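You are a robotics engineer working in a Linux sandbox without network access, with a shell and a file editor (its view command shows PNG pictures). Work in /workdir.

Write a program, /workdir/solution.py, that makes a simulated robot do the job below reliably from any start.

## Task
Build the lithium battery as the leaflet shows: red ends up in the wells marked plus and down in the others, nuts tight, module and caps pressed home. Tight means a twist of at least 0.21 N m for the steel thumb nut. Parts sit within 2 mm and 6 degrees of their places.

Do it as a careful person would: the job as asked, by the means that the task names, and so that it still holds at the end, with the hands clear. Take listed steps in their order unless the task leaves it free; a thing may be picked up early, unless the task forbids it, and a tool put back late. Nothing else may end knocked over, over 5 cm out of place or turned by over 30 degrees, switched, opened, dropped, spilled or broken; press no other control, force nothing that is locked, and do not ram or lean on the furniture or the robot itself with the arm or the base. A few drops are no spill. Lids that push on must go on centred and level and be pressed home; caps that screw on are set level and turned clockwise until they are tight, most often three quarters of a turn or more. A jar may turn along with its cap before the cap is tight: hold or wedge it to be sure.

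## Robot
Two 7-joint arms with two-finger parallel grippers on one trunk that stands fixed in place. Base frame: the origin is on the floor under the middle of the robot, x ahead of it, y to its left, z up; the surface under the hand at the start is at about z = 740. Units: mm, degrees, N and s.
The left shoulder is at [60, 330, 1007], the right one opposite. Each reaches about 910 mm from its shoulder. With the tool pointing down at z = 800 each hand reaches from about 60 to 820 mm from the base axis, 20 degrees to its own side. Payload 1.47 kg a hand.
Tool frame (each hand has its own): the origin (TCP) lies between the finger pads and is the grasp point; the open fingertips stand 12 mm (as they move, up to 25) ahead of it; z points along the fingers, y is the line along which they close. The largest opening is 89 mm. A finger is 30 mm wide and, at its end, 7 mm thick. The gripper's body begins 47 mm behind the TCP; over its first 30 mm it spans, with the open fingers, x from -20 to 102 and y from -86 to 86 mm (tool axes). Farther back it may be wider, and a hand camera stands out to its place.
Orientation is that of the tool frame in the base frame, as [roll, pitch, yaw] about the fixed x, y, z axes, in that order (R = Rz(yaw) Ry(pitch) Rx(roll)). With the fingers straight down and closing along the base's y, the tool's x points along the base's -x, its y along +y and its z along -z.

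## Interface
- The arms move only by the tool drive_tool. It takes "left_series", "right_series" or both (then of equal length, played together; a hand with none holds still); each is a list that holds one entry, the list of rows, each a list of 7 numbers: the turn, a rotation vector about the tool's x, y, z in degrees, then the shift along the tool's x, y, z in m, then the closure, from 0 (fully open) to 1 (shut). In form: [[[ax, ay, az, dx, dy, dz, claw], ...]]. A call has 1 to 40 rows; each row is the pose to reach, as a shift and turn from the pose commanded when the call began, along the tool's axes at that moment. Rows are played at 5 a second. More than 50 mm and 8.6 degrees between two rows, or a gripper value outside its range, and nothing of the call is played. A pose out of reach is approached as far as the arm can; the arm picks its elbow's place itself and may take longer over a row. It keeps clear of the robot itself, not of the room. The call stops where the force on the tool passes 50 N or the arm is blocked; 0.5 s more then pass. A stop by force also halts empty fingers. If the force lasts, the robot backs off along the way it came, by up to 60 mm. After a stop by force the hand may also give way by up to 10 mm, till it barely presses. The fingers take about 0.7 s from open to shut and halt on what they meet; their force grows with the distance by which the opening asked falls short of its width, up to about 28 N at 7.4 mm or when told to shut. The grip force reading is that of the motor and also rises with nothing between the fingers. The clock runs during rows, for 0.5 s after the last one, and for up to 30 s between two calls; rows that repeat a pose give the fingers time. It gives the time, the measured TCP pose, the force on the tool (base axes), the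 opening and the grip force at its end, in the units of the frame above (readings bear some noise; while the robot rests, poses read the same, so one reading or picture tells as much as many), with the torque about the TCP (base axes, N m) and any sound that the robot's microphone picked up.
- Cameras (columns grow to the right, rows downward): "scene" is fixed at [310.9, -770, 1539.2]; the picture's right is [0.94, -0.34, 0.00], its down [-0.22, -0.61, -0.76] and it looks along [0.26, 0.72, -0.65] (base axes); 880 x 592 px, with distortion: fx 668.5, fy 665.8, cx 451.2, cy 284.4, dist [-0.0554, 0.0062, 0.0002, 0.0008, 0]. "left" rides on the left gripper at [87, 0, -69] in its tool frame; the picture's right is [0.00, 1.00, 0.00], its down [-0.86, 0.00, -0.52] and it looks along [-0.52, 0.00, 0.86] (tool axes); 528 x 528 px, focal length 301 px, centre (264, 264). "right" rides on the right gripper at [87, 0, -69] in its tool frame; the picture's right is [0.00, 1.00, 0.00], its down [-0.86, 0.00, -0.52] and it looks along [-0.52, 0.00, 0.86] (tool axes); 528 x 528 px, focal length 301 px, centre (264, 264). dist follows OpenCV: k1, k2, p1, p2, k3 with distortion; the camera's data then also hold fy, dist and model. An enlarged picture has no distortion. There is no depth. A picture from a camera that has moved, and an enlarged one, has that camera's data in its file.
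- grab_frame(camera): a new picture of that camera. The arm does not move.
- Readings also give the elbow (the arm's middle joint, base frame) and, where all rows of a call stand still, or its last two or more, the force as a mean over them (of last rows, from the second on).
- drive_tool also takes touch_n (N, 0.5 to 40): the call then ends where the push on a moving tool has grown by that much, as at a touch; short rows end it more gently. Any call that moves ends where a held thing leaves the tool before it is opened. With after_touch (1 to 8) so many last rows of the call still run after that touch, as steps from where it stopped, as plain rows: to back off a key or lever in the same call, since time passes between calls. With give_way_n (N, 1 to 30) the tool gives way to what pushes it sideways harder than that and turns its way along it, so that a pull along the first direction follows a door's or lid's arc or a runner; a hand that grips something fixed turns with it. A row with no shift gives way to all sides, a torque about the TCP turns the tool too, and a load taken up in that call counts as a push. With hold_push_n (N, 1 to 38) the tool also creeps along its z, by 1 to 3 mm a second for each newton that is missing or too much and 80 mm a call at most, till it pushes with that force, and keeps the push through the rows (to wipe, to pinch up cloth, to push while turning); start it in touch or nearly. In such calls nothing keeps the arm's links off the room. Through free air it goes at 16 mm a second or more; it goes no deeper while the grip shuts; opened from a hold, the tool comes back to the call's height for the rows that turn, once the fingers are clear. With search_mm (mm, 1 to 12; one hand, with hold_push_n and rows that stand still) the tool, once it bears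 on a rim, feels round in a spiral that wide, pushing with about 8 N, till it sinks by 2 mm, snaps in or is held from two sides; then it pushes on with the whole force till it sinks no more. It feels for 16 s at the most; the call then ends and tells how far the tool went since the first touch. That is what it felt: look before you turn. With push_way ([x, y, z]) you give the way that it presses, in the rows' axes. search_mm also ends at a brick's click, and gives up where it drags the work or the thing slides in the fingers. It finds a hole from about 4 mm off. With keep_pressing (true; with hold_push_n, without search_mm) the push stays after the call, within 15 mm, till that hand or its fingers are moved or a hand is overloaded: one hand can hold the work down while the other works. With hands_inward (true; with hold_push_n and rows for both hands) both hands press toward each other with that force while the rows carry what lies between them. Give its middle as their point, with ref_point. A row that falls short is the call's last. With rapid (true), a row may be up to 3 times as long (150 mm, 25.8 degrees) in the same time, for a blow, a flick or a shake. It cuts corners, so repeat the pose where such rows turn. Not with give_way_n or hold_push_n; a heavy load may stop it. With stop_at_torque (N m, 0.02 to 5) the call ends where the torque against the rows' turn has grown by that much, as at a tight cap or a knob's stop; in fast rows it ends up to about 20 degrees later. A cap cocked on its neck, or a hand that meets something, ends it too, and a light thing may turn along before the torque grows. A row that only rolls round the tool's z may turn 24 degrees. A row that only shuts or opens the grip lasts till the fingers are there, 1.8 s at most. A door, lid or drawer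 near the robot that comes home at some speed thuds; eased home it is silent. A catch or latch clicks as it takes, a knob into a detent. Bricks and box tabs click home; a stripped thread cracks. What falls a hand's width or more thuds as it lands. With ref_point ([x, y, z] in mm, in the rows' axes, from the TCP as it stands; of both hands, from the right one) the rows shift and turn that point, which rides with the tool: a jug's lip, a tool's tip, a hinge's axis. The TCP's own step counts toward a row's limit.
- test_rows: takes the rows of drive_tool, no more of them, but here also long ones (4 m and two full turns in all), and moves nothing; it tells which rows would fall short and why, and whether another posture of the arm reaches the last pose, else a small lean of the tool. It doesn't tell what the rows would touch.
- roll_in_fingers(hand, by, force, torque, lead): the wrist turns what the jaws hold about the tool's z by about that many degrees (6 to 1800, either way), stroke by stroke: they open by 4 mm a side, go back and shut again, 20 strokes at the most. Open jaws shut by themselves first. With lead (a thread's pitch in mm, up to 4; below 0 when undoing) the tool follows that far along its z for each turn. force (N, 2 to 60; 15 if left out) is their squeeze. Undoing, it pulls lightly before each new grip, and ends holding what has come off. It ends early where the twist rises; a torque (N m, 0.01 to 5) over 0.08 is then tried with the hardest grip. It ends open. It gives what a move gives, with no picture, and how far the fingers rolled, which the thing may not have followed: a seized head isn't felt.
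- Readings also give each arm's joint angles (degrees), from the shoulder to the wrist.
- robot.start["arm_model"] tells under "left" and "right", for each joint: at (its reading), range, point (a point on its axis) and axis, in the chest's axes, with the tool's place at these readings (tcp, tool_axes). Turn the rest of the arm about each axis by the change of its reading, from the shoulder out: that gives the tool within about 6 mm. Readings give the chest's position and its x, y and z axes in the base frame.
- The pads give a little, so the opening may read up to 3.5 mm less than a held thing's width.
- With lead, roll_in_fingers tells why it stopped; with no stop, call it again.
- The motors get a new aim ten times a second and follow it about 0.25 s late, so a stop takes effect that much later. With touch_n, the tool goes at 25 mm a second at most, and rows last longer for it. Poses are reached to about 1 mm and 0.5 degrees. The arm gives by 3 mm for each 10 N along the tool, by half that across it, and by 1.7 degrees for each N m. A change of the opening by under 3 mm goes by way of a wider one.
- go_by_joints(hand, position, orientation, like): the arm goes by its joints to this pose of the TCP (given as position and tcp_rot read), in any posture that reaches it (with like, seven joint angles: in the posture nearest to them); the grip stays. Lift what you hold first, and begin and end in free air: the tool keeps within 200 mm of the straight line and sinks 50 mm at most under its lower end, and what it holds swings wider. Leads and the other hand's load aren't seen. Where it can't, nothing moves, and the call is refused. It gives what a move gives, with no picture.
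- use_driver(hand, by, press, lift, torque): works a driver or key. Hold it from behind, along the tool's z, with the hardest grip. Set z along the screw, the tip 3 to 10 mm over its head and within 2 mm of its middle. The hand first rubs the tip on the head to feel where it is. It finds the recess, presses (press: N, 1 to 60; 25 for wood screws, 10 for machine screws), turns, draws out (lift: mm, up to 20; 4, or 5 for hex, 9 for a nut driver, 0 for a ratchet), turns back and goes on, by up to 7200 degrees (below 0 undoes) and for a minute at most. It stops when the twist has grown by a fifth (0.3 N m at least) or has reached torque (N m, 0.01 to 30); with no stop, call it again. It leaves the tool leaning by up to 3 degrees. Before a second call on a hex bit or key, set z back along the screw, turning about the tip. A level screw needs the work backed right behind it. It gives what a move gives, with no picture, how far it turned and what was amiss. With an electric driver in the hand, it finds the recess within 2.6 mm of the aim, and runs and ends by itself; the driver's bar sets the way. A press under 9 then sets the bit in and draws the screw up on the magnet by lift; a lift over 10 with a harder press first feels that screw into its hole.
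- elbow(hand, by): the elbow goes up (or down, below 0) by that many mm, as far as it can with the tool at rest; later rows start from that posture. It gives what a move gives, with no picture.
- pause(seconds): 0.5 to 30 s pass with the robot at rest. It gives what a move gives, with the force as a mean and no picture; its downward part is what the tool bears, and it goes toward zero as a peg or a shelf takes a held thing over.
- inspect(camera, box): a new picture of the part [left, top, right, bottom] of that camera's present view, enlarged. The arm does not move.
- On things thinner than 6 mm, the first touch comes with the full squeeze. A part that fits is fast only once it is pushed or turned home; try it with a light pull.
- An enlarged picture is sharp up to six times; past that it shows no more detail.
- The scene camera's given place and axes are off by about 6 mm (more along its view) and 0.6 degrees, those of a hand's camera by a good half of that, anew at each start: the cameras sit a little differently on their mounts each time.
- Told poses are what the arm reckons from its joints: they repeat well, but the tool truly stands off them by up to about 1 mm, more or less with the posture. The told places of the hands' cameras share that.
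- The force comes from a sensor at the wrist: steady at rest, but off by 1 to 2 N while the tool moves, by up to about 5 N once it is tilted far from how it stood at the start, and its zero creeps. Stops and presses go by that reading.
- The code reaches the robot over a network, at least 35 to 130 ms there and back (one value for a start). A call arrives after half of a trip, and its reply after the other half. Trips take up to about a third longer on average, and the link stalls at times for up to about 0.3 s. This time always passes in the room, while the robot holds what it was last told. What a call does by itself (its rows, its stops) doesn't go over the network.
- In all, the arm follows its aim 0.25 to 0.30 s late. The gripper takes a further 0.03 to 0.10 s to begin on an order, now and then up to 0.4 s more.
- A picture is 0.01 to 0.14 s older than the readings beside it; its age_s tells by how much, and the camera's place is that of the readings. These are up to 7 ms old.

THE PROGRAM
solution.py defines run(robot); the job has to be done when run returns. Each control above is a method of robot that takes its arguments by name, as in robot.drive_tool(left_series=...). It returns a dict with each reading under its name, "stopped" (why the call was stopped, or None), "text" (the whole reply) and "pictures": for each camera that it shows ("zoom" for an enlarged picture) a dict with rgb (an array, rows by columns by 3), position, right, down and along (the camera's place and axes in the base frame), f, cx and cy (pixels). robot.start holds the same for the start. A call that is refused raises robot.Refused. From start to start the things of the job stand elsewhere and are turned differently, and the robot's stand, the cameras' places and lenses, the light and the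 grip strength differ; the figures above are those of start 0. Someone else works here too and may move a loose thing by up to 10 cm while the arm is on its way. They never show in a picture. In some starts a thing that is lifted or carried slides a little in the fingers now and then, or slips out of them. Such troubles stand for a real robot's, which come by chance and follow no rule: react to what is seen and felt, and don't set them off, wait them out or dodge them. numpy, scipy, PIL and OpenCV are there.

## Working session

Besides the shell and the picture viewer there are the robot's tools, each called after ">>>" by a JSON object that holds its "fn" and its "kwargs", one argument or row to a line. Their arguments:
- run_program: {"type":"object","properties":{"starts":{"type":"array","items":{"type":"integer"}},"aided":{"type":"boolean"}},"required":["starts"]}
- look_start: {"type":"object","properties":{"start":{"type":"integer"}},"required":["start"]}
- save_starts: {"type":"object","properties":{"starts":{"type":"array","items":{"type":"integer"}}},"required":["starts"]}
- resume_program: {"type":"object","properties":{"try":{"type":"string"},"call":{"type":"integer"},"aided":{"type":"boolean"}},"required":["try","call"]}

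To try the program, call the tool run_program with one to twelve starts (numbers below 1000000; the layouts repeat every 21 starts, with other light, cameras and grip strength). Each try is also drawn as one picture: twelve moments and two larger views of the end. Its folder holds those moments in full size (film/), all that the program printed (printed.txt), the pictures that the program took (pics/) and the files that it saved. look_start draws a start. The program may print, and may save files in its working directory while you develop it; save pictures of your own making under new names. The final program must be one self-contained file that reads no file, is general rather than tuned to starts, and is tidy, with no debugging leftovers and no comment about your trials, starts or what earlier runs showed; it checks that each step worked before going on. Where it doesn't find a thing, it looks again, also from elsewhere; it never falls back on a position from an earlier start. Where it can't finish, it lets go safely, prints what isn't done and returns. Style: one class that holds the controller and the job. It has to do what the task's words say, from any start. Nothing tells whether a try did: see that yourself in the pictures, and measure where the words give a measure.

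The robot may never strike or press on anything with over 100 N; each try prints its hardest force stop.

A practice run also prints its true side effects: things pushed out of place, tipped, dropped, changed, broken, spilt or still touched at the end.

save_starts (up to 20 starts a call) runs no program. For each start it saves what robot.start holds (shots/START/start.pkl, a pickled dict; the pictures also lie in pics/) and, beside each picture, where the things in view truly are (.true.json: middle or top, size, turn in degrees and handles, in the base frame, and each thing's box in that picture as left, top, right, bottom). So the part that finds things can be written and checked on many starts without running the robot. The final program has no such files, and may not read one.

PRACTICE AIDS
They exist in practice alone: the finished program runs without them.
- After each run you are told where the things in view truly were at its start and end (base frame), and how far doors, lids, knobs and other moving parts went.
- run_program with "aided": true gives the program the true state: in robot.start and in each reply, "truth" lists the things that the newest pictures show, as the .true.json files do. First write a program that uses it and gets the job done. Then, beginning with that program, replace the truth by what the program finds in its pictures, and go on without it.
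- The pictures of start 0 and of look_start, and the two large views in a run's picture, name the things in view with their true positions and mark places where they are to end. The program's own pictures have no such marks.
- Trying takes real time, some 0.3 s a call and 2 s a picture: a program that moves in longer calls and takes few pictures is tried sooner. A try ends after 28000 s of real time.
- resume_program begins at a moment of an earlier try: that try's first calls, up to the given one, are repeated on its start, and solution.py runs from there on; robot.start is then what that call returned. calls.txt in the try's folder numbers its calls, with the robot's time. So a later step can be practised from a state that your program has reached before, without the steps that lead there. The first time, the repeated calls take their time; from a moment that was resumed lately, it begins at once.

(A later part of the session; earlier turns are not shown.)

```bash
cd /workdir; cat src/a_head.py src/a_more.py src/b_core.py
```

```text
"""Builds the lithium battery of the leaflet with a two-armed robot.

Every part is a small model of boxes and rods.  The hand cameras find the parts
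by their outlines; a planner picks the hand, the grip and, where a part lies the
wrong way or too far off, a place to set it down and take it anew.  Each step is
checked by touch, sound or sight before the next one begins.

Lengths are in mm, angles in degrees, poses are 4 x 4 matrices.
"""
import time
from collections import Counter
from functools import partial
from types import SimpleNamespace as Record

import cv2
import numpy as np
from scipy.ndimage import maximum_filter1d
from scipy.sparse import csr_matrix
from scipy.sparse.csgraph import dijkstra
from scipy.spatial import KDTree
from scipy.spatial.transform import Rotation

X, Y, Z = np.eye(3)
TABLE, TRAY_TOP, CRUISE = 740.0, 751.0, 885.0  # heights; the hands travel above the last one
WIDEST = 88.9  # the fingers' greatest opening
SKIM, SAFELY_IN = 10.0, 150.0  # room enough above a thing, and from the table's front edge
HANDS = ("left", "right")
OTHER = dict(zip(HANDS, HANDS[::-1]))
# How far a pose may be off, as shifts and turns: of a thing that rests on the floor, and of any other.
RESTING, LOOSE = (9, 9, 0.1, 0.1, 0.1, 12), (9, 9, 6, 12, 12, 12)
# The same in the tool's axes: of a part as it was gripped, and of one that has slid between the pads.
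GRIPPED, SLID = (2, 0.5, 0.3, 0.5, 2, 0.5), (9, 0.5, 9, 1, 15, 1)
GIVE = np.array([0.15, 0.15, 0.3])  # of the arm, in mm per N along the tool's axes
NUDGES = 1.2 * np.array([0 * X, 0 * X, X, -X, Y, -Y])


def frame(turn=(0, 0, 0), shift=(0, 0, 0)):
    """Poses from rotation vectors and shifts."""
    turn, shift = np.broadcast_arrays(np.asarray(turn, float), np.asarray(shift, float))
    pose = np.zeros(turn.shape[:-1] + (4, 4))
    matrices = Rotation.from_rotvec(np.radians(turn.reshape(-1, 3))).as_matrix()
    pose[..., :3, :3] = matrices.reshape(turn.shape + (3,))
    pose[..., :3, 3] = shift
    pose[..., 3, 3] = 1
    return pose


def turned(axis, angles):
    return frame(np.multiply.outer(angles, axis))


def shifted(shift):
    return frame(shift=shift)


def raised(pose, height):
    return shifted(height * Z) @ pose


def inverse(pose):
    result = np.array(pose)
    result[..., :3, :3] = np.swapaxes(pose[..., :3, :3], -1, -2)
    result[..., :3, 3] = -(result[..., :3, :3] @ pose[..., :3, 3:])[..., 0]
    return result


def spun(pose, vectors):
    return vectors @ np.swapaxes(pose[..., :3, :3], -1, -2)


def placed(pose, points):
    offset = pose[..., :3, 3]
    return spun(pose, points) + (offset if pose.ndim == 2 else offset[..., None, :])


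def turn_of(pose):
    return np.degrees(Rotation.from_matrix(pose[..., :3, :3]).as_rotvec())


def length(vectors):
    return np.linalg.norm(vectors, axis=-1)


def angle_between(a, b):
    return np.degrees(np.arccos(np.clip((a * b).sum(-1), -1, 1)))


def lattice(*ranges):
    return np.stack(np.meshgrid(*ranges, indexing="ij"), -1).reshape(-1, len(ranges))


def about(pose, turn, point):
    """The pose after a turn (base axes) about a point."""
    return frame(turn, point) @ shifted(-np.asarray(point)) @ pose


def tool_at(position, heading=0.0, tilt=0.0):
    """Fingers down with the camera toward the heading; a tilt swings the fingertips that way."""
    return shifted(position) @ turned(Z, heading) @ turned(Y, -tilt) @ turned(X, 180)


def levelled(pose, height):
    return frame(np.degrees(np.arctan2(pose[1, 0], pose[0, 0])) * Z, (*pose[:2, 3], height))


def camera_of(picture):
    return np.vstack([np.column_stack([picture[key] for key in ("right", "down", "along", "position")]), (0, 0, 0, 1)])


# ---------------------------------------------------------------- shapes
# A colour is the direction, in log RGB, in which a face differs from what lies beside it.
RED, BLUE, GREEN = np.array([[1.4, -1.4, 0], [-1.6, 0, 1.6], [-2, 2, 0]])
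YELLOW, LIGHT = np.array([[-1.5, 3, -1.5], [0.8, 0.8, 0.8]])
DARK, UNWOODEN, ANY = -LIGHT, 1.6 * BLUE, np.zeros(3)


def edge(points, normal, hidden, outward, colour, radius=0.0):
    """Edge samples of a face.  They show while its normal faces the camera and `hidden` does not."""
    tangent = np.cross(normal, outward) if np.any(normal) else outward
    columns = np.broadcast_arrays(points, tangent, normal, hidden, colour)
    return np.hstack([*columns, np.full((len(points), 1), radius)])


def spread(extent):
    count = int(np.clip(0.75 * extent ** 0.7, 1, 26))
    return ((np.arange(count) + 0.5) / count - 0.5) * extent


def block(x, y, z0, z1, size_x, size_y, sides=None, top=None, rounding=0.0):
    """A box, or a flat mark where z0 == z1; `sides` colours its outline, `top` its upper face."""
    centre, half = np.array([x, y, (z0 + z1) / 2]), np.array([size_x, size_y, z1 - z0]) / 2
    core, samples = half - rounding, []
    for i, j, s, t in lattice(range(3), range(3), (1, -1), (1, -1)):
        marked = top is not None and (i, s) == (2, 1)
        if i != j and (marked or sides is not None):
            normal, outward, k = s * np.eye(3)[i], t * np.eye(3)[j], 3 - i - j
            points = centre + core * (normal + outward) + np.outer(spread(2 * core[k]), np.eye(3)[k])
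            samples.append(edge(points, normal, outward * (not marked), outward, top if marked else sides, rounding))
    return [[*centre, *half, 0]] * bool(z1 > z0), samples


def rod(x, y, z0, z1, diameter, sides=None, top=None, bottom=None, rounding=(0.0, 0.0)):
    """An upright cylinder, or a round mark where z0 == z1; `rounding` is for its lower and upper rim."""
    centre, radius = np.array([x, y, (z0 + z1) / 2]), diameter / 2
    angles = np.linspace(0, 2 * np.pi, int(np.clip(1.25 * diameter, 10, 24)), endpoint=False)
    radial, samples = np.c_[np.cos(angles), np.sin(angles), 0 * angles], []
    for normal, face, fillet in ((-Z, bottom, rounding[0]), (Z, top, rounding[1])):
        points = centre + radial * (radius - fillet) + normal * ((z1 - z0) / 2 - fillet)
        if face is not None:
            samples.append(edge(points, normal, 0 * Z, radial, face, fillet))
        elif sides is not None:
            samples.append(edge(points, normal, radial, radial, sides, fillet))
        if sides is not None:
            samples.append(edge(points, radial, normal, normal, sides, fillet))
            axis = centre + np.outer(spread(z1 - z0 - 2 * max(rounding)), Z)
            samples.append(edge(axis, 0 * Z, 0 * Z, normal, sides, radius))
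    return [[*centre, radius, radius, (z1 - z0) / 2, 1]] * bool(z1 > z0), samples


def skin(solids, spacing):
    """Points on the surfaces of solids."""
    clouds = []
    for *centre, a, b, c, is_rod in solids:
        half = np.array([a, b, c])
        points = lattice(*[np.linspace(-1, 1, int(np.ceil(2 * h / spacing)) + 1) for h in half])
        points = points[abs(points).max(1) == 1]
        if is_rod:
            points[:, :2] *= (abs(points[:, :2]).max(1) / (length(points[:, :2]) + 1e-9))[:, None]
        clouds.append(centre + points * half)
    return np.vstack(clouds)


def shape(kind, pieces, rests, step, cue=None, rotary=False):
    """A model.  It is looked for in its `rests` (turns), every `step` mm where its middle shows the `cue`."""
    solids = np.array([solid for piece in pieces for solid in piece[0]], float)
    samples = np.vstack([rows for piece in pieces for rows in piece[1]])
    hull, core = (skin(solids * np.r_[1, 1, 1, [share] * 3, 1], max(4, solids[:, 3:6].max() / 12)) for share in (1, 0.7))
    return Record(kind=kind, solids=solids, samples=samples, hull=hull, core=core, size=length(hull).max(),
                  corners=[skin([solid], 12 if solid[6] else 999) for solid in solids],
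                  rests=rests, step=step, cue=cue, rotary=rotary, fallen=False, haunt=None)


def varied(record, **changes):
    return Record(**{**vars(record), **changes})


def rolled(rolls, count, widest=180, pitches=(0,)):
    """Turns by each roll about y, then by each pitch about x, and then by `count` yaws."""
    yaw, pitch, roll = lattice(((np.arange(count) + count % 2 / 2) / count * 2 - 1) * widest, pitches, rolls).T
    return turned(Z, yaw) @ turned(X, pitch) @ turned(Y, roll)


ENDWISE = turned(Y, np.array([0.0, 180.0]))
# Wells in the leaflet's order, back row first: x, y and whether the red end is up.
WELLS = [(33 - 66 * row, 100 - 40 * i, (i + row) % 2 == 0) for row in range(2) for i in range(6)]
WELL_FLOOR, LID_SEAT, STUD_Y, STUD_TOP = 9.0, 71.0, 137.0, 95.0
CONNECTOR_TOP, TERMINALS = 27.5, {"black cap": (-33, 98), "red cap": (-33, -98)}
SMALL_PARTS, BASES = ("nut", "module", *TERMINALS), ("holder", "lid")


def well_signs(x, y, plus):
    z = WELL_FLOOR + 0.6
    if plus:
        return [rod(x, y, z, z, 26, top=RED), block(x, y, z, z, 4, 16, top=LIGHT), block(x, y, z, z, 16, 4, top=LIGHT)]
    return [rod(x, y, z, z, 26, top=LIGHT), block(x, y, z, z, 4, 16, top=DARK)]


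def cap(kind, colour):
    return shape(kind, [rod(0, 0, -10, 9.6, 19.7, colour, rounding=(1.3, 3)), rod(0, 0, -10, -10, 10.5, bottom=DARK)],
                 np.r_[ENDWISE, rolled([90], 12)], 4, colour, rotary=True)


SHAPES = {model.kind: model for model in (
    shape("tray",
          [block(0, 0, 0, 11, 340, 720), block(0, 0, 11, 11, 320, 700, top=UNWOODEN)]
          + [rod(x, y, 11, 17, 42.3, top=-UNWOODEN) for x, y in lattice((-95, -29, 37, 103), (201, 263, 325))]
          + [block(x, -296, 11, 23, 6, 80, top=-UNWOODEN) for x in (88, 110)]
          + [block(x, -200, 11, 33, 24, 24) for x in (-60, 80)],
          rolled([0], 12, 24), 12),
    shape("leaflet",
          [([], block(0, 0, 0, 320, 4, 410, UNWOODEN)[1])]
          + [block(0, 0, 0.8 * i ** 2, 0.8 * (i + 1) ** 2, 4, 410) for i in range(20)], rolled([30], 10, 25), 16),
    shape("holder",
          [block(0, 0, 0, 6, 116, 310, DARK), block(-36, -136, 6, 6, 36, 30, top=RED),
           block(0, 0, 6, WELL_FLOOR, 106, 240)]
          + [block(x, 0, 6, 27.5, 3.5, 240) for x in (-51.25, -14.75, 14.75, 51.25)]
          + [block(x, y, 6, 27.5, 40, 7) for x, y in lattice((33, -33), np.linspace(-120, 120, 7))]
          + [block(0, y, 6, 40, 12, 16) for y in (98, -98)]
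          + [rod(0, y, 6, STUD_TOP, 8) for y in (STUD_Y, -STUD_Y)]
          + [sign for well in WELLS for sign in well_signs(*well)],
          rolled([0], 20, 50), 7),
    shape("lid",
          [block(0, 0, 8, 13, 106, 310, DARK), block(0, 0, 13, CONNECTOR_TOP, 24, 60, top=LIGHT),
           block(0, 11, CONNECTOR_TOP, CONNECTOR_TOP, 4.2, 18.2, top=DARK),
           block(0, -14, CONNECTOR_TOP, CONNECTOR_TOP, 4.2, 10.2, top=DARK),
           rod(-33, -98, 13, 14.5, 28, top=RED), rod(-33, 98, 13, 14.5, 28, top=ANY)]
          + [block(x, 0, 0, 8, 2, 310) for x in (52, -52)]
          + [block(x, y, 14, 14, 16, 56, top=LIGHT) for x, y in ((33, 80), (33, 0), (33, -80), (-33, 40), (-33, -40))]
          + [rod(0, y, 13, 13, 9.6, top=DARK) for y in (STUD_Y, -STUD_Y)]
          + [rod(x, y, 14.5, 30, 9, ANY, rounding=(0, 1.2)) for x, y in TERMINALS.values()],
          rolled([0], 60), 8, LIGHT),
    shape("divider",
          [block(0, 0, -33, 33, 2, 200, YELLOW)], rolled([0, 90], 60, 90), 5, YELLOW),
    shape("cell",
          [rod(0, 0, -35, 26.5, 32.2, BLUE, rounding=(1.1, 0)), rod(0, 0, 26.5, 34.8, 32.5, RED, rounding=(0, 0.9)),
           rod(0, 0, 35.3, 35.3, 12.8, top=-RED), rod(0, 0, -35.3, -35.3, 27.5, bottom=ANY)],
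          np.r_[ENDWISE, rolled([90], 20)], 6, BLUE, rotary=True),
    shape("module",
          [block(0, 0, -8, 8, 29.6, 67.6, GREEN, rounding=1.2), block(0, -22, 8, 8, 22.2, 16.2, top=-GREEN),
           block(0, 11, -18, -8, 3.8, 18, DARK), block(0, -14, -18, -8, 3.8, 10, DARK)],
          np.r_[rolled([0, 36, -36, 90, -90, 180], 24), rolled([0], 24, pitches=(25, -25))], 5, GREEN),
    cap("red cap", RED),
    cap("black cap", DARK),
    shape("nut",
          [rod(0, 0, -1, 11, 27.2, ANY, top=ANY), rod(0, 0, -11, -1, 16, ANY, bottom=ANY),
           rod(0, 0, 11, 11, 8.6, top=DARK), rod(0, 0, -11, -11, 8.6, bottom=DARK)],
          np.r_[ENDWISE, rolled([90, 65], 12)], 4, ANY, rotary=True),
)}
# In its place between the cells, only the divider's bright upper edge shows well.
SEATED = {**SHAPES, "divider": shape("divider", [block(0, 0, -33, 33, 2, 200, top=LIGHT)], None, None)}
# The same models as they are looked for on or against other things; the large ones only in a `haunt` at the holder.
FALLEN = {kind: varied(SHAPES[kind], fallen=True, **changes) for kind, changes in {
    "cell": dict(rests=np.r_[ENDWISE, rolled(range(18, 180, 18), 20)]),
    "divider": dict(rests=rolled(range(-30, 31, 15), 3, 6, range(-16, 17, 8)), step=8, cue=None, haunt=(16, 60)),
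    "lid": dict(rests=rolled(range(-60, 61, 15), 5, 12), step=10, cue=None, haunt=(120, 30)),
    "module": dict(rests=rolled(range(0, 360, 30), 16, 180, range(-60, 61, 30)), step=6),
    **dict.fromkeys(("nut", *TERMINALS), {}),
}.items()}
# With a cue, the haunt lies where the cue's colour is seen.
TOPPLED = varied(FALLEN["divider"], rests=rolled(range(-75, 91, 15), 5, 12.5, range(-24, 25, 8)), cue=YELLOW, haunt=(20, 36))
COUNTS = {"tray": 1, "leaflet": 1, "lid": 1, "holder": 1, "divider": 1, "cell": 12,
          "module": 1, "red cap": 1, "black cap": 1, "nut": 2}


def fingertip(gap):
    """How far the fingertips stand ahead of the TCP."""
    return np.sqrt(55 ** 2 - (gap / 2 - 9) ** 2) - 30.04


def finger_solids(gap):
    tip, inner = fingertip(gap), gap / 2
    return np.array([block(0, side * (inner + y), tip - z0, tip - z1, width, thick)[0][0] for side in (1, -1)
                     for y, z0, z1, width, thick in ((3.5, 38, 0, 30, 7), (10, 38, 10, 16, 6))])


def hand_solids(gap):
    """The gripper without its fingers: links, body, camera and wrist."""
    tip, inner = fingertip(gap), gap / 2
    links = [block(0, side * (inner + y), tip - z0, tip - z1, 24, thick) for side in (1, -1)
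             for y, z0, z1, thick in ((14, 50, 26, 22), (18, 62, 38, 36), (22, 80, 50, 52))]
    body = [block(7, 0, -80, -47, 56, 104), block(-43, 0, -115, -80, 26, 34), block(96, 0, -98, -64, 36, 26),
            block(-1, 0, -155, -80, 74, 104), block(60, 0, -128, -88, 50, 16), rod(0, 0, -290, -155, 90)]
    return np.array([piece[0][0] for piece in links + body])


def entry(solids, origin, direction, shrink=0.0):
    """For each solid and ray, after how many direction lengths the ray enters it (inf if it misses)."""
    solids = solids[:, None]
    origin, half = origin - solids[..., :3], np.maximum(solids[..., 3:6] - shrink, 0.1)
    direction = np.where(abs(direction) < 1e-9, 1e-9, direction)
    near, far = (-half * np.sign(direction) - origin) / direction, (half * np.sign(direction) - origin) / direction
    near, far = near.max(-1), far.min(-1)
    a = (direction[..., :2] ** 2).sum(-1)
    middle = -(origin[..., :2] * direction[..., :2]).sum(-1) / a
    spare = half[..., 0] ** 2 - ((origin[..., :2] + middle[..., None] * direction[..., :2]) ** 2).sum(-1)
< truncated lines 306-397 >
...0, 15 if SHAPES[kind].rotary else 180 if kind == "divider" else 360))
         for kind in PINCHES}
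PARK_TURNS = {**{kind: np.r_[ENDWISE, rolled([90], 8)] for kind in PINCHES}, "divider": np.zeros((0, 4, 4)),
              "lid": rolled([0], 8), "module": rolled([36, -36, 90, -90, 180], 8)}
# How far the hand may lean, and how far the part may be off the hand's axis, when a part goes into its place.
LEAN_LIMITS = {"cell": (31, 99), "divider": (23, 99), "lid": (16, 99), "module": (23, 7), "nut": (3, 1),
               "red cap": (23, 9), "black cap": (23, 9)}


REGRIP_COST = 4.0
# The surveys of the table in turn: how far to each side of its middle the cameras aim, and their headings and tilts.
SURVEYS = ((225, ((55, 12), (-55, 12))), (225, ((0, 0), (-100, 20))), (350, ((55, 12), (-55, 12))),
           (110, ((0, 0), (0, 55))), (280, ((100, 20), (0, 45))))
# The thumb nuts: their thread, a stroke of the wrist and the fingers' opening.
PITCH, THREAD_LENGTH, STROKE, NUT_OPENING = 1.25, 7.0, 238.0, 37.0
# Twists in N m: of a nut that bears, of one that is tight with a margin, and the most that is applied.
BEARING, TIGHT, FIRM = 0.2, 0.24, 0.36


# Where each part goes, in the holder's axes and in the leaflet's order.
SEATS = ([("cell", shifted([x, y, WELL_FLOOR + 35]) @ ENDWISE[int(not red_up)]) for x, y, red_up in WELLS]
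         + [("divider", shifted(42 * Z)), ("lid", shifted(LID_SEAT * Z))]
         + [("nut", shifted([0, y, LID_SEAT + 24.7])) for y in (STUD_Y, -STUD_Y)]
         + [("module", shifted((LID_SEAT + CONNECTOR_TOP + 8) * Z))]
         + [(kind, shifted([x, y, LID_SEAT + 24.5])) for kind, (x, y) in TERMINALS.items()])


def joined(base, part, pose):
    """The model of a base with an upright or upturned part fixed on it, with the edges that show from above."""
    solids, samples = part.solids.copy(), part.samples.copy()
    solids[:, :3], samples[:, :3] = placed(pose, solids[:, :3]), placed(pose, samples[:, :3])
    samples[:, 3:12] = spun(pose, samples[:, 3:12].reshape(-1, 3)).reshape(-1, 9)
    showing = np.isinf(entry(solids, base.samples[:, :3], Z, -0.5)).all(0)
    pieces = (base.solids, [base.samples[showing]]), (solids, [samples[samples[:, 8] > 0.5]])
    return shape(base.kind, pieces, base.rests, base.step)


def refined(model):
    """The model with half the steps between the places and turns in which it is looked for."""
    return varied(model, rests=np.r_[model.rests, turned(Z, 15) @ model.rests], step=model.step / 2)


# ---------------------------------------------------------------- arms
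# Balls that cover the hand, and the radii of all the points that `bones` gives.
HAND_BALLS = np.array([(0, 0, -230, 60), (0, 0, -130, 60), (0, 0, 5, 25), (95, 0, -80, 30), (0, 65, -60, 30), (0, -65, -60, 30)])
GIRTHS = np.r_[[60] * 7, HAND_BALLS[:, 3]]
WALL_GAPS = np.r_[[20] * 7, [3] * len(HAND_BALLS)]


def link_moves(arm, joints):
    """How each link has moved from where the arm's model has it."""
    moves = frame((joints - arm.at)[..., None] * arm.axes, arm.points) @ shifted(-arm.points)
    for i in range(1, 7):
        moves[..., i, :, :] = moves[..., i - 1, :, :] @ moves[..., i, :, :]
    return moves


def tool_of(arm, joints):
    return link_moves(arm, joints)[..., 6, :, :] @ arm.tool


def bones(arm, joints):
    """Points along the forearm, the last of them the wrist, and then in the hand."""
    moves, elbow, wrist = link_moves(arm, joints), arm.points[3], arm.points[5]
    forearm = np.r_[elbow + np.outer((110, -110), arm.axes[3]), np.linspace(elbow, wrist, 5)]
    return np.concatenate([placed(moves[:, 3], forearm), placed(moves[:, 6] @ arm.tool, HAND_BALLS[:, :3])], 1)


def arm_of(model, chest):
    """An arm's chain, with the measures that it has when all joints read zero."""
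    tool = shifted(model["tcp"])
    tool[:3, :3] = Rotation.from_matrix(np.transpose(model["tool_axes"])).as_matrix()
    axes = spun(chest, np.array(model["axis"]))
    arm = Record(at=np.array(model["at"]), points=placed(chest, np.array(model["point"])),
                 axes=axes / length(axes)[:, None], tool=chest @ tool, mirror=np.sign(axes[0, 2]))
    moves = link_moves(arm, np.zeros(7))
    elbow, wrist = (placed(moves[i], arm.points[i]) for i in (3, 5))
    arm.upper, arm.fore = elbow - arm.points[1], wrist - elbow
    arm.wrist = placed(inverse(moves[6] @ arm.tool), wrist)
    arm.rest = postures(arm, tool_at(arm.points[1] * (0, 1.05, 0) + (500, 0, 1240)))
    forearm = bones(arm, arm.rest[None])[0]
    arm.resting = np.r_[forearm, np.linspace(arm.points[1] - 250 * Z, arm.points[1], 4), [(arm.points[1] + forearm[2]) / 2]]
    return arm


def postures(arm, tools, slack=0):
    """Joint angles for tool poses, with the third joint at zero so that the elbow stands up; nan if out of reach."""
    x, y, z, position = np.moveaxis(tools[..., :3, :], -1, 0)
    upper, fore = length(arm.upper), length(arm.fore)
    hub = position + arm.wrist[2] * z - arm.points[1]
    pointing, outward = hub * (1, 1, 0), 0 * hub
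    for _ in range(8):
        last, outward = outward, pointing - (pointing * z).sum(-1, keepdims=True) * z
        outward /= length(outward)[..., None] + 1e-9
        wrist = hub + arm.wrist[0] * outward
        span, bearing = length(wrist), np.arctan2(wrist[..., 1], wrist[..., 0])
        slope = np.arccos(wrist[..., 2] / span)
        shoulder = slope - np.arccos(np.clip((upper ** 2 + span ** 2 - fore ** 2) / (2 * upper * span), -1, 1))
        forearm = slope + np.arccos(np.clip((fore ** 2 + span ** 2 - upper ** 2) / (2 * fore * span), -1, 1))
        shoulder, forearm = shoulder - np.arctan2(*arm.upper[::2]), forearm - np.arctan2(*arm.fore[::2])
        pointing = np.stack([np.sin(forearm) * np.cos(bearing), np.sin(forearm) * np.sin(bearing), np.cos(forearm)], -1)
    level, hinge = np.stack([-np.sin(bearing), np.cos(bearing), 0 * bearing], -1), np.cross(outward, z)
    twist = np.arctan2((np.cross(level, hinge) * pointing).sum(-1), (level * hinge).sum(-1))
    bend, roll = np.arccos((pointing * z).sum(-1)), np.arctan2(-(outward * y).sum(-1), (outward * x).sum(-1))
    joints = np.degrees(np.stack([arm.mirror * bearing, shoulder, 0 * span, forearm - shoulder,
                                  arm.mirror * twist, bend, arm.mirror * roll], -1))
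    within = (joints + slack > (-100, -70, -1, 36, -115, 12, -135)) & (joints - slack < (100, 100, 1, 174, 115, 135, 135))
    return np.where((within.all(-1) & (angle_between(last, outward) < 1))[..., None], joints, np.nan)


def cheapest_route(spots, heights, risks):
    """Which spots lead from the first to the second with the least sum of risk times distance."""
    a, b = KDTree(spots).query_pairs(27, output_type="ndarray").T
    costs = (length(spots[a] - spots[b]) + abs(heights[a] - heights[b]) + 0.01) * (risks[a] + risks[b])
    _, onward = dijkstra(csr_matrix((costs, (a, b)), (len(spots),) * 2), False, 1, True)
    route = [0]
    while route[-1] != 1:
        route.append(onward[route[-1]])
    return route


class Trouble(Exception):
    """A step did not go as planned."""


class NoGrip(Trouble):
    """A part lies so that no plan brings it to its place."""


class Refusal(Trouble):
    """The robot did not take a call."""


class BatteryBuilder:
    """The controller of both arms and the job that it does."""

    def __init__(self, robot):
        self.robot, self.readings = robot, dict(robot.start)
        chest = shifted(robot.start["chest position"])
        chest[:3, :3] = np.transpose(robot.start["chest axes"])
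        self.arms, self.eye, self.mount, self.opening, self.aimed = {}, {}, {}, {}, {}
        self.bias, self.settled, self.snaps = {hand: np.zeros(3) for hand in HANDS}, False, 0
        for self.hand in HANDS:
            picture = robot.start["pictures"][self.hand]
            self.arms[self.hand] = arm_of(robot.start["arm_model"][self.hand], chest)
            self.eye[self.hand] = Record(pose=inverse(self.tool()) @ camera_of(picture), f=picture["f"],
                                         half=len(picture["rgb"]) / 2)
            self.mount[self.hand], self.opening[self.hand], self.aimed[self.hand] = np.eye(4), WIDEST, self.tool()
        self.things, self.seated, self.to_come = [], [], dict(COUNTS)
        self.load, self.holder, self.offered = None, None, False
        self.walls, self.brink = np.full(2, np.inf), -np.inf
        self.failures, self.mistaken, self.surveys, self.done, self.called = [], [], 0, [], time.monotonic()

    # ------------------------------------------------------------ motion of the working hand

    def read(self, name):
        return np.array(self.readings[f"{self.hand}_{name}"], float)

    def tool(self):
        return frame(Rotation.from_euler("xyz", self.read("tcp_rot"), degrees=True).as_rotvec(degrees=True),
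                     self.read("position") + self.bias[self.hand])

    def call(self, control, aim=None, may_stop=False, **arguments):
        """Uses a control, keeps track of aim and load, and raises Trouble if the call is refused or cut short."""
        try:
            reply = getattr(self.robot, control)(**arguments)
        except self.robot.Refused as refusal:
            raise Refusal(f"{control} was refused: {refusal}")
        self.readings.update(reply)
        self.called = time.monotonic()
        self.snaps += "heard: snap" in reply["text"]
        self.settled = aim is None
        if reply["stopped"] or "hold_push_n" in arguments:
            aim = self.tool() @ shifted(-GIVE * (self.read("ft_force") @ self.tool()[:3, :3]))
        if aim is not None:
            self.aimed[self.hand] = aim
        if self.load:
            self.load.thing.pose = self.tool() @ self.load.pose
            if self.read("finger_gap") < max(self.load.way.width - 6, 0.8) or "left the" in str(reply["stopped"]):
                lost, self.load = self.load.thing, None
                self.forget(lost)
                raise Trouble(f"the {lost.kind} slipped out of the fingers")
        if reply["stopped"] and not may_stop:
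            raise Trouble(f"the {self.hand} hand was stopped: {reply['stopped']}")
        return reply

    def stay_in_touch(self):
        """Keeps the link to the robot alive during long computations."""
        if time.monotonic() - self.called > 15:
            self.call("pause", seconds=0.5)

    def drive(self, rows, gap=None, **options):
        """Plays rows of turns and shifts (mm) from the pose aimed at last, with an opening of the fingers."""
        gap = self.opening[self.hand] = self.opening[self.hand] if gap is None else gap
        series = [[*np.multiply(row, [1, 1, 1, 1e-3, 1e-3, 1e-3]).tolist(), float(1 - gap / WIDEST)] for row in rows]
        aim = self.aimed[self.hand] @ frame(rows[-1][:3], rows[-1][3:])
        return self.call("drive_tool", aim, bool(options), **{f"{self.hand}_series": [series]}, **options)

    def move(self, *tools, step=45.0, dwell=0, **options):
        """Drives the tool along straight lines through the poses, `step` mm a row; returns whether it was stopped."""
        poses = [self.aimed[self.hand]]
        for tool in tools:
            turn, shift = turn_of(inverse(poses[-1]) @ tool), (tool - poses[-1])[:3, 3]
            shares = np.linspace(0, 1, int(max(length(shift) / step, length(turn) / 8)) + 2)[1:, None]
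            poses += [*shifted(shares * shift) @ poses[-1] @ frame(shares * turn)]
        for stretch in np.array_split(poses[1:] + poses[-1:] * dwell, (len(poses) + dwell) // 23 + 1):
            rows = inverse(self.aimed[self.hand]) @ stretch
            if self.drive(np.c_[turn_of(rows), rows[:, :3, 3]], **options)["stopped"]:
                return True
        return False

    def feel(self, *tools, force=4, step=4.5):
        """Moves slowly through the poses till something is touched; returns how far above the last one it ends."""
        self.move(*tools, step=step, touch_n=force)
        return self.tool()[2, 3] - tools[-1][2, 3]

    def press(self, force, **options):
        """Pushes straight down with a force, and eases off again."""
        self.drive(np.zeros((6, 6)), hold_push_n=force, push_way=(-self.tool()[2, :3]).tolist(), **options)
        self.move(self.tool())

    def open_to(self, gap):
        if gap != self.opening[self.hand]:
            self.drive(np.zeros((1, 6)), gap)

    def go(self, joints, tool=None):
        """Goes to a posture by the joints, or by rows along the same way if that is refused."""
        arm, start = self.arms[self.hand], self.read("joint angles")
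        tool = tool_of(arm, joints) if tool is None else tool
        try:
            self.call("go_by_joints", tool, hand=self.hand, position=(tool[:3, 3] - self.bias[self.hand]).tolist(),
                      like=joints.tolist(), orientation=Rotation.from_matrix(tool[:3, :3]).as_euler("xyz", degrees=True).tolist())
        except Refusal:
            self.move(*tool_of(arm, np.linspace(start, joints, int(abs(joints - start).max() / 5) + 2))[1:-1], tool)

    def outside(self):
        """Points on the hand and its load, in the tool's axes."""
        points = hand_points(float(self.read("finger_gap")))
        load = [placed(self.load.pose, self.load.thing.shape.hull)] if self.load else []
        return np.vstack([points.fingers, points.front, points.back, *load])

    def leeway(self, route, points, relief):
        """By how much a way through postures keeps the points of the hand, and the arm, off everything."""
        path = np.linspace(route[:-1], route[1:], 70).reshape(-1, 7)
        return min(clearance(relief, tool_of(self.arms[self.hand], path), points, 12).min(),
                   self.room(self.hand, path, relief).min() + 25,
                   np.interp(self.spacing(self.hand, path).min(), (-100, 0), (1, SKIM + 3)))

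    def posture(self, tool):
        joints = postures(self.arms[self.hand], tool, slack=5)
        if np.isnan(joints[0]):
            raise Trouble(f"the {self.hand} hand cannot reach {tool[:3, 3].round()}")
        return joints

    def travel(self, tool):
        """Goes to a tool pose through free air, in an arch if the straight way is too low."""
        start, end = self.read("joint angles"), self.posture(tool)
        points, relief = self.outside(), self.relief_without(self.load and self.load.thing)
        routes = [[start, end]] + [[start, (start + end) / 2 - arch * np.eye(7)[1], end] for arch in (6, 14, 26)]
        margins = [self.leeway(route, points, relief) for route in routes]
        if max(margins) < 0:
            raise Trouble(f"no free way leads to {tool[:3, 3].round()}")
        for joints in routes[np.argmax(margins)][1:-1]:
            self.go(joints)
        self.go(end, tool)

    def rest(self):
        self.travel(tool_of(self.arms[self.hand], self.arms[self.hand].rest))

    def use(self, hand):
        """Makes a hand the working one; the other goes to rest."""
        if hand != self.hand:
            self.rest()
            self.hand = hand
```

```bash
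cd /workdir; sed -n 300,345p src/a_head.py; sed -n 1,62p src/a_more.py
```

```text
    direction = np.where(abs(direction) < 1e-9, 1e-9, direction)
    near, far = (-half * np.sign(direction) - origin) / direction, (half * np.sign(direction) - origin) / direction
    near, far = near.max(-1), far.min(-1)
    a = (direction[..., :2] ** 2).sum(-1)
    middle = -(origin[..., :2] * direction[..., :2]).sum(-1) / a
    spare = half[..., 0] ** 2 - ((origin[..., :2] + middle[..., None] * direction[..., :2]) ** 2).sum(-1)
    chord = np.where(solids[..., 6] > 0, np.sign(spare) * np.sqrt(abs(spare) / a), np.inf)
    near, far = np.maximum(near, middle - chord), np.minimum(far, middle + chord)
    return np.where((near < far) & (far > 0), near, np.inf)


# ---------------------------------------------------------------- heights
GRID_ORIGIN, GRID_SIZE = np.array([-100, -900]), np.array([1300, 1800])


def relief_of(things):
    """The heights of things on a 1 mm grid over the workplace, kept by the margin they are widened by."""
    tops = [placed(thing.pose, corners) for thing in things for corners in thing.shape.corners]
    heights = np.full(GRID_SIZE, TABLE, np.float32)
    for points in sorted(tops, key=lambda points: points[:, 2].max()):
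        polygon = cv2.convexHull(((points[:, :2] - GRID_ORIGIN)[:, ::-1] * 8).astype(np.int32))
        cv2.fillConvexPoly(heights, polygon, points[:, 2].max(), shift=3)
    return {0: heights}


def under(relief, points, margin=0):
    """The greatest height within `margin` of each point."""
    if margin not in relief:
        form = cv2.MORPH_ELLIPSE if margin < 10 else cv2.MORPH_RECT
        relief[margin] = cv2.dilate(relief[0], cv2.getStructuringElement(form, (2 * margin + 1,) * 2))
    cells = np.clip((points[..., :2] - GRID_ORIGIN + 0.5).astype(int), 0, GRID_SIZE - 1)
    return relief[margin][cells[..., 0], cells[..., 1]]


def clearance(relief, poses, points, margin):
    """For each pose, how far the points that ride with it are above everything."""
    batches = (placed(batch, points) for batch in np.array_split(poses, len(poses) // 500 + 1))
    return np.concatenate([(cloud[..., 2] - under(relief, cloud, margin)).min(-1) for cloud in batches])


# ---------------------------------------------------------------- grips
def hand_points(*gaps):
    """Points on the hand at each of these openings."""
    return Record(tips=skin(finger_solids(gaps[0])[::2], 99), fingers=skin(np.vstack([*map(finger_solids, gaps)]), 7),
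                  front=skin(np.r_[hand_solids(gaps[0])[:6], hand_solids(gaps[-1])[:9]], 14),
                  back=skin(hand_solids(0)[9:], 24))


def pinch(kind, closings, width, face, enough, depths, sides=(0,), turns=np.arange(0, 360, 7.5), spare=10.0, cost=0.0):
    """The tool poses, in a part's axes, that pinch it along the y axes of the `closings`, and what each costs.

    `face` is the extent in x and z of what the pads can press on, `enough` the share of it that holds well.
    """
    contacts = lattice(*[np.linspace(-0.5, 0.5, min(int(size) + 1, 41)) * size for size in (face[0], 0, face[1])])
    body, tip, grips, costs = skin(SHAPES[kind].solids, 5), fingertip(width), [], []
    depth, side = lattice(depths, sides).T[..., None]
    for closing in closings:
        for turn in turned(Y, np.array(turns, float)):
            x, _, z = spun(inverse(turn), contacts).T
            end = z.min() + depth
            middle = (x * (z < end)).sum(1, keepdims=True) / (z < end).sum(1, keepdims=True) + side
            hold = ((abs(x - middle) < 14) & (z < end - 0.5) & (z > end - 38)).mean(1) / enough
            tools = closing @ turn @ shifted(np.c_[middle, 0 * end, end - tip])
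            u, v, w = np.moveaxis(placed(inverse(tools), body), -1, 0)
            on_palm = w < np.where(abs(u) < 45, tip - 50, -55)
            on_finger = (abs(v) > width / 2 + 0.6) & (abs(u) < 17) & (w < tip + 1.5)
            good = (hold > 0.25) & ~(on_palm | on_finger).any(1)
            grips.append(tools[good])
            costs.append((cost + 10 * (1 - np.minimum(hold, 1)) ** 2 + (side[:, 0] / 14) ** 2 - 0.2 * np.minimum(hold, 1.3))[good])
    return Record(width=width, opening=width + spare, grips=np.concatenate(grips), costs=np.concatenate(costs),
                  points=hand_points(width, width + spare))


def both_ways(turn=(0, 0, 0), shift=(0, 0, 0)):
    return frame(turn, shift) @ turned(Z, np.array([0.0, 180.0]))


def small_pinches(kind, middle, width, height, enough):
    """Plain pinches of a small round part, and finely spaced ones by a corner of the pads that can turn it over."""
    alike = kind, [shifted(middle * Z)], width, (0, height), enough
    return [pinch(*alike, (6, 9, 12, 15, 19), (-11, -7, 0, 7, 11)),
            pinch(*alike, np.arange(4, 17, 1.5), np.arange(-13, 14, 2), lattice((30, 60), (0, 90, 180, 270)).sum(1))]


PINCHES = {
    "cell": [pinch("cell", [frame()], 32, (0, 68), 0.32, (14, 19, 25, 33, 42), (-10, 0, 10)),
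             pinch("cell", both_ways(90 * X), 70, (20, 20), 0.8, (13, 16, 19), (-12, -6, 0, 6, 12), [0], spare=12, cost=1)],
    "divider": [pinch("divider", both_ways(90 * Z, aside * Y), 2, (30, 66), 0.2, (11, 14, 17, 20), spare=8, cost=abs(aside) / 6)
                for aside in (0, 25, -25, 50, -50, 80, -80)],
    "lid": [pinch("lid", both_ways(shift=20.25 * Z), 60, (24, 14.5), 0.8, (10, 12.5)),
            pinch("lid", both_ways(90 * Z, 20.25 * Z), 24, (30, 14.5), 0.8, (10, 12.5), cost=3)],
    "module": [pinch("module", both_ways(90 * Z), 29.6, (40, 16), 0.55, (10, 14, 18, 24), (-8, 0, 8)),
               pinch("module", both_ways(), 67.6, (29.6, 16), 0.75, (10, 14, 18, 24), (-8, 0, 8))],
    "nut": small_pinches("nut", 5, 27.2, 12, 0.9),
    **{kind: small_pinches(kind, 0, 19.7, 18, 0.7) for kind in TERMINALS},
}
# The turns that leave a part as it was, and those in which it can be set down on the way.
TWINS = {kind: turned(Z, np.arange(0.0, 360, 15 if SHAPES[kind].rotary else 180 if kind == "divider" else 360))
         for kind in PINCHES}
PARK_TURNS = {**{kind: np.r_[ENDWISE, rolled([90], 8)] for kind in PINCHES}, "divider": np.zeros((0, 4, 4)),
              "lid": rolled([0], 8), "module": rolled([36, -36, 90, -90, 180], 8)}
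# How far the hand may lean, and how far the part may be off the hand's axis, when a part goes into its place.
```

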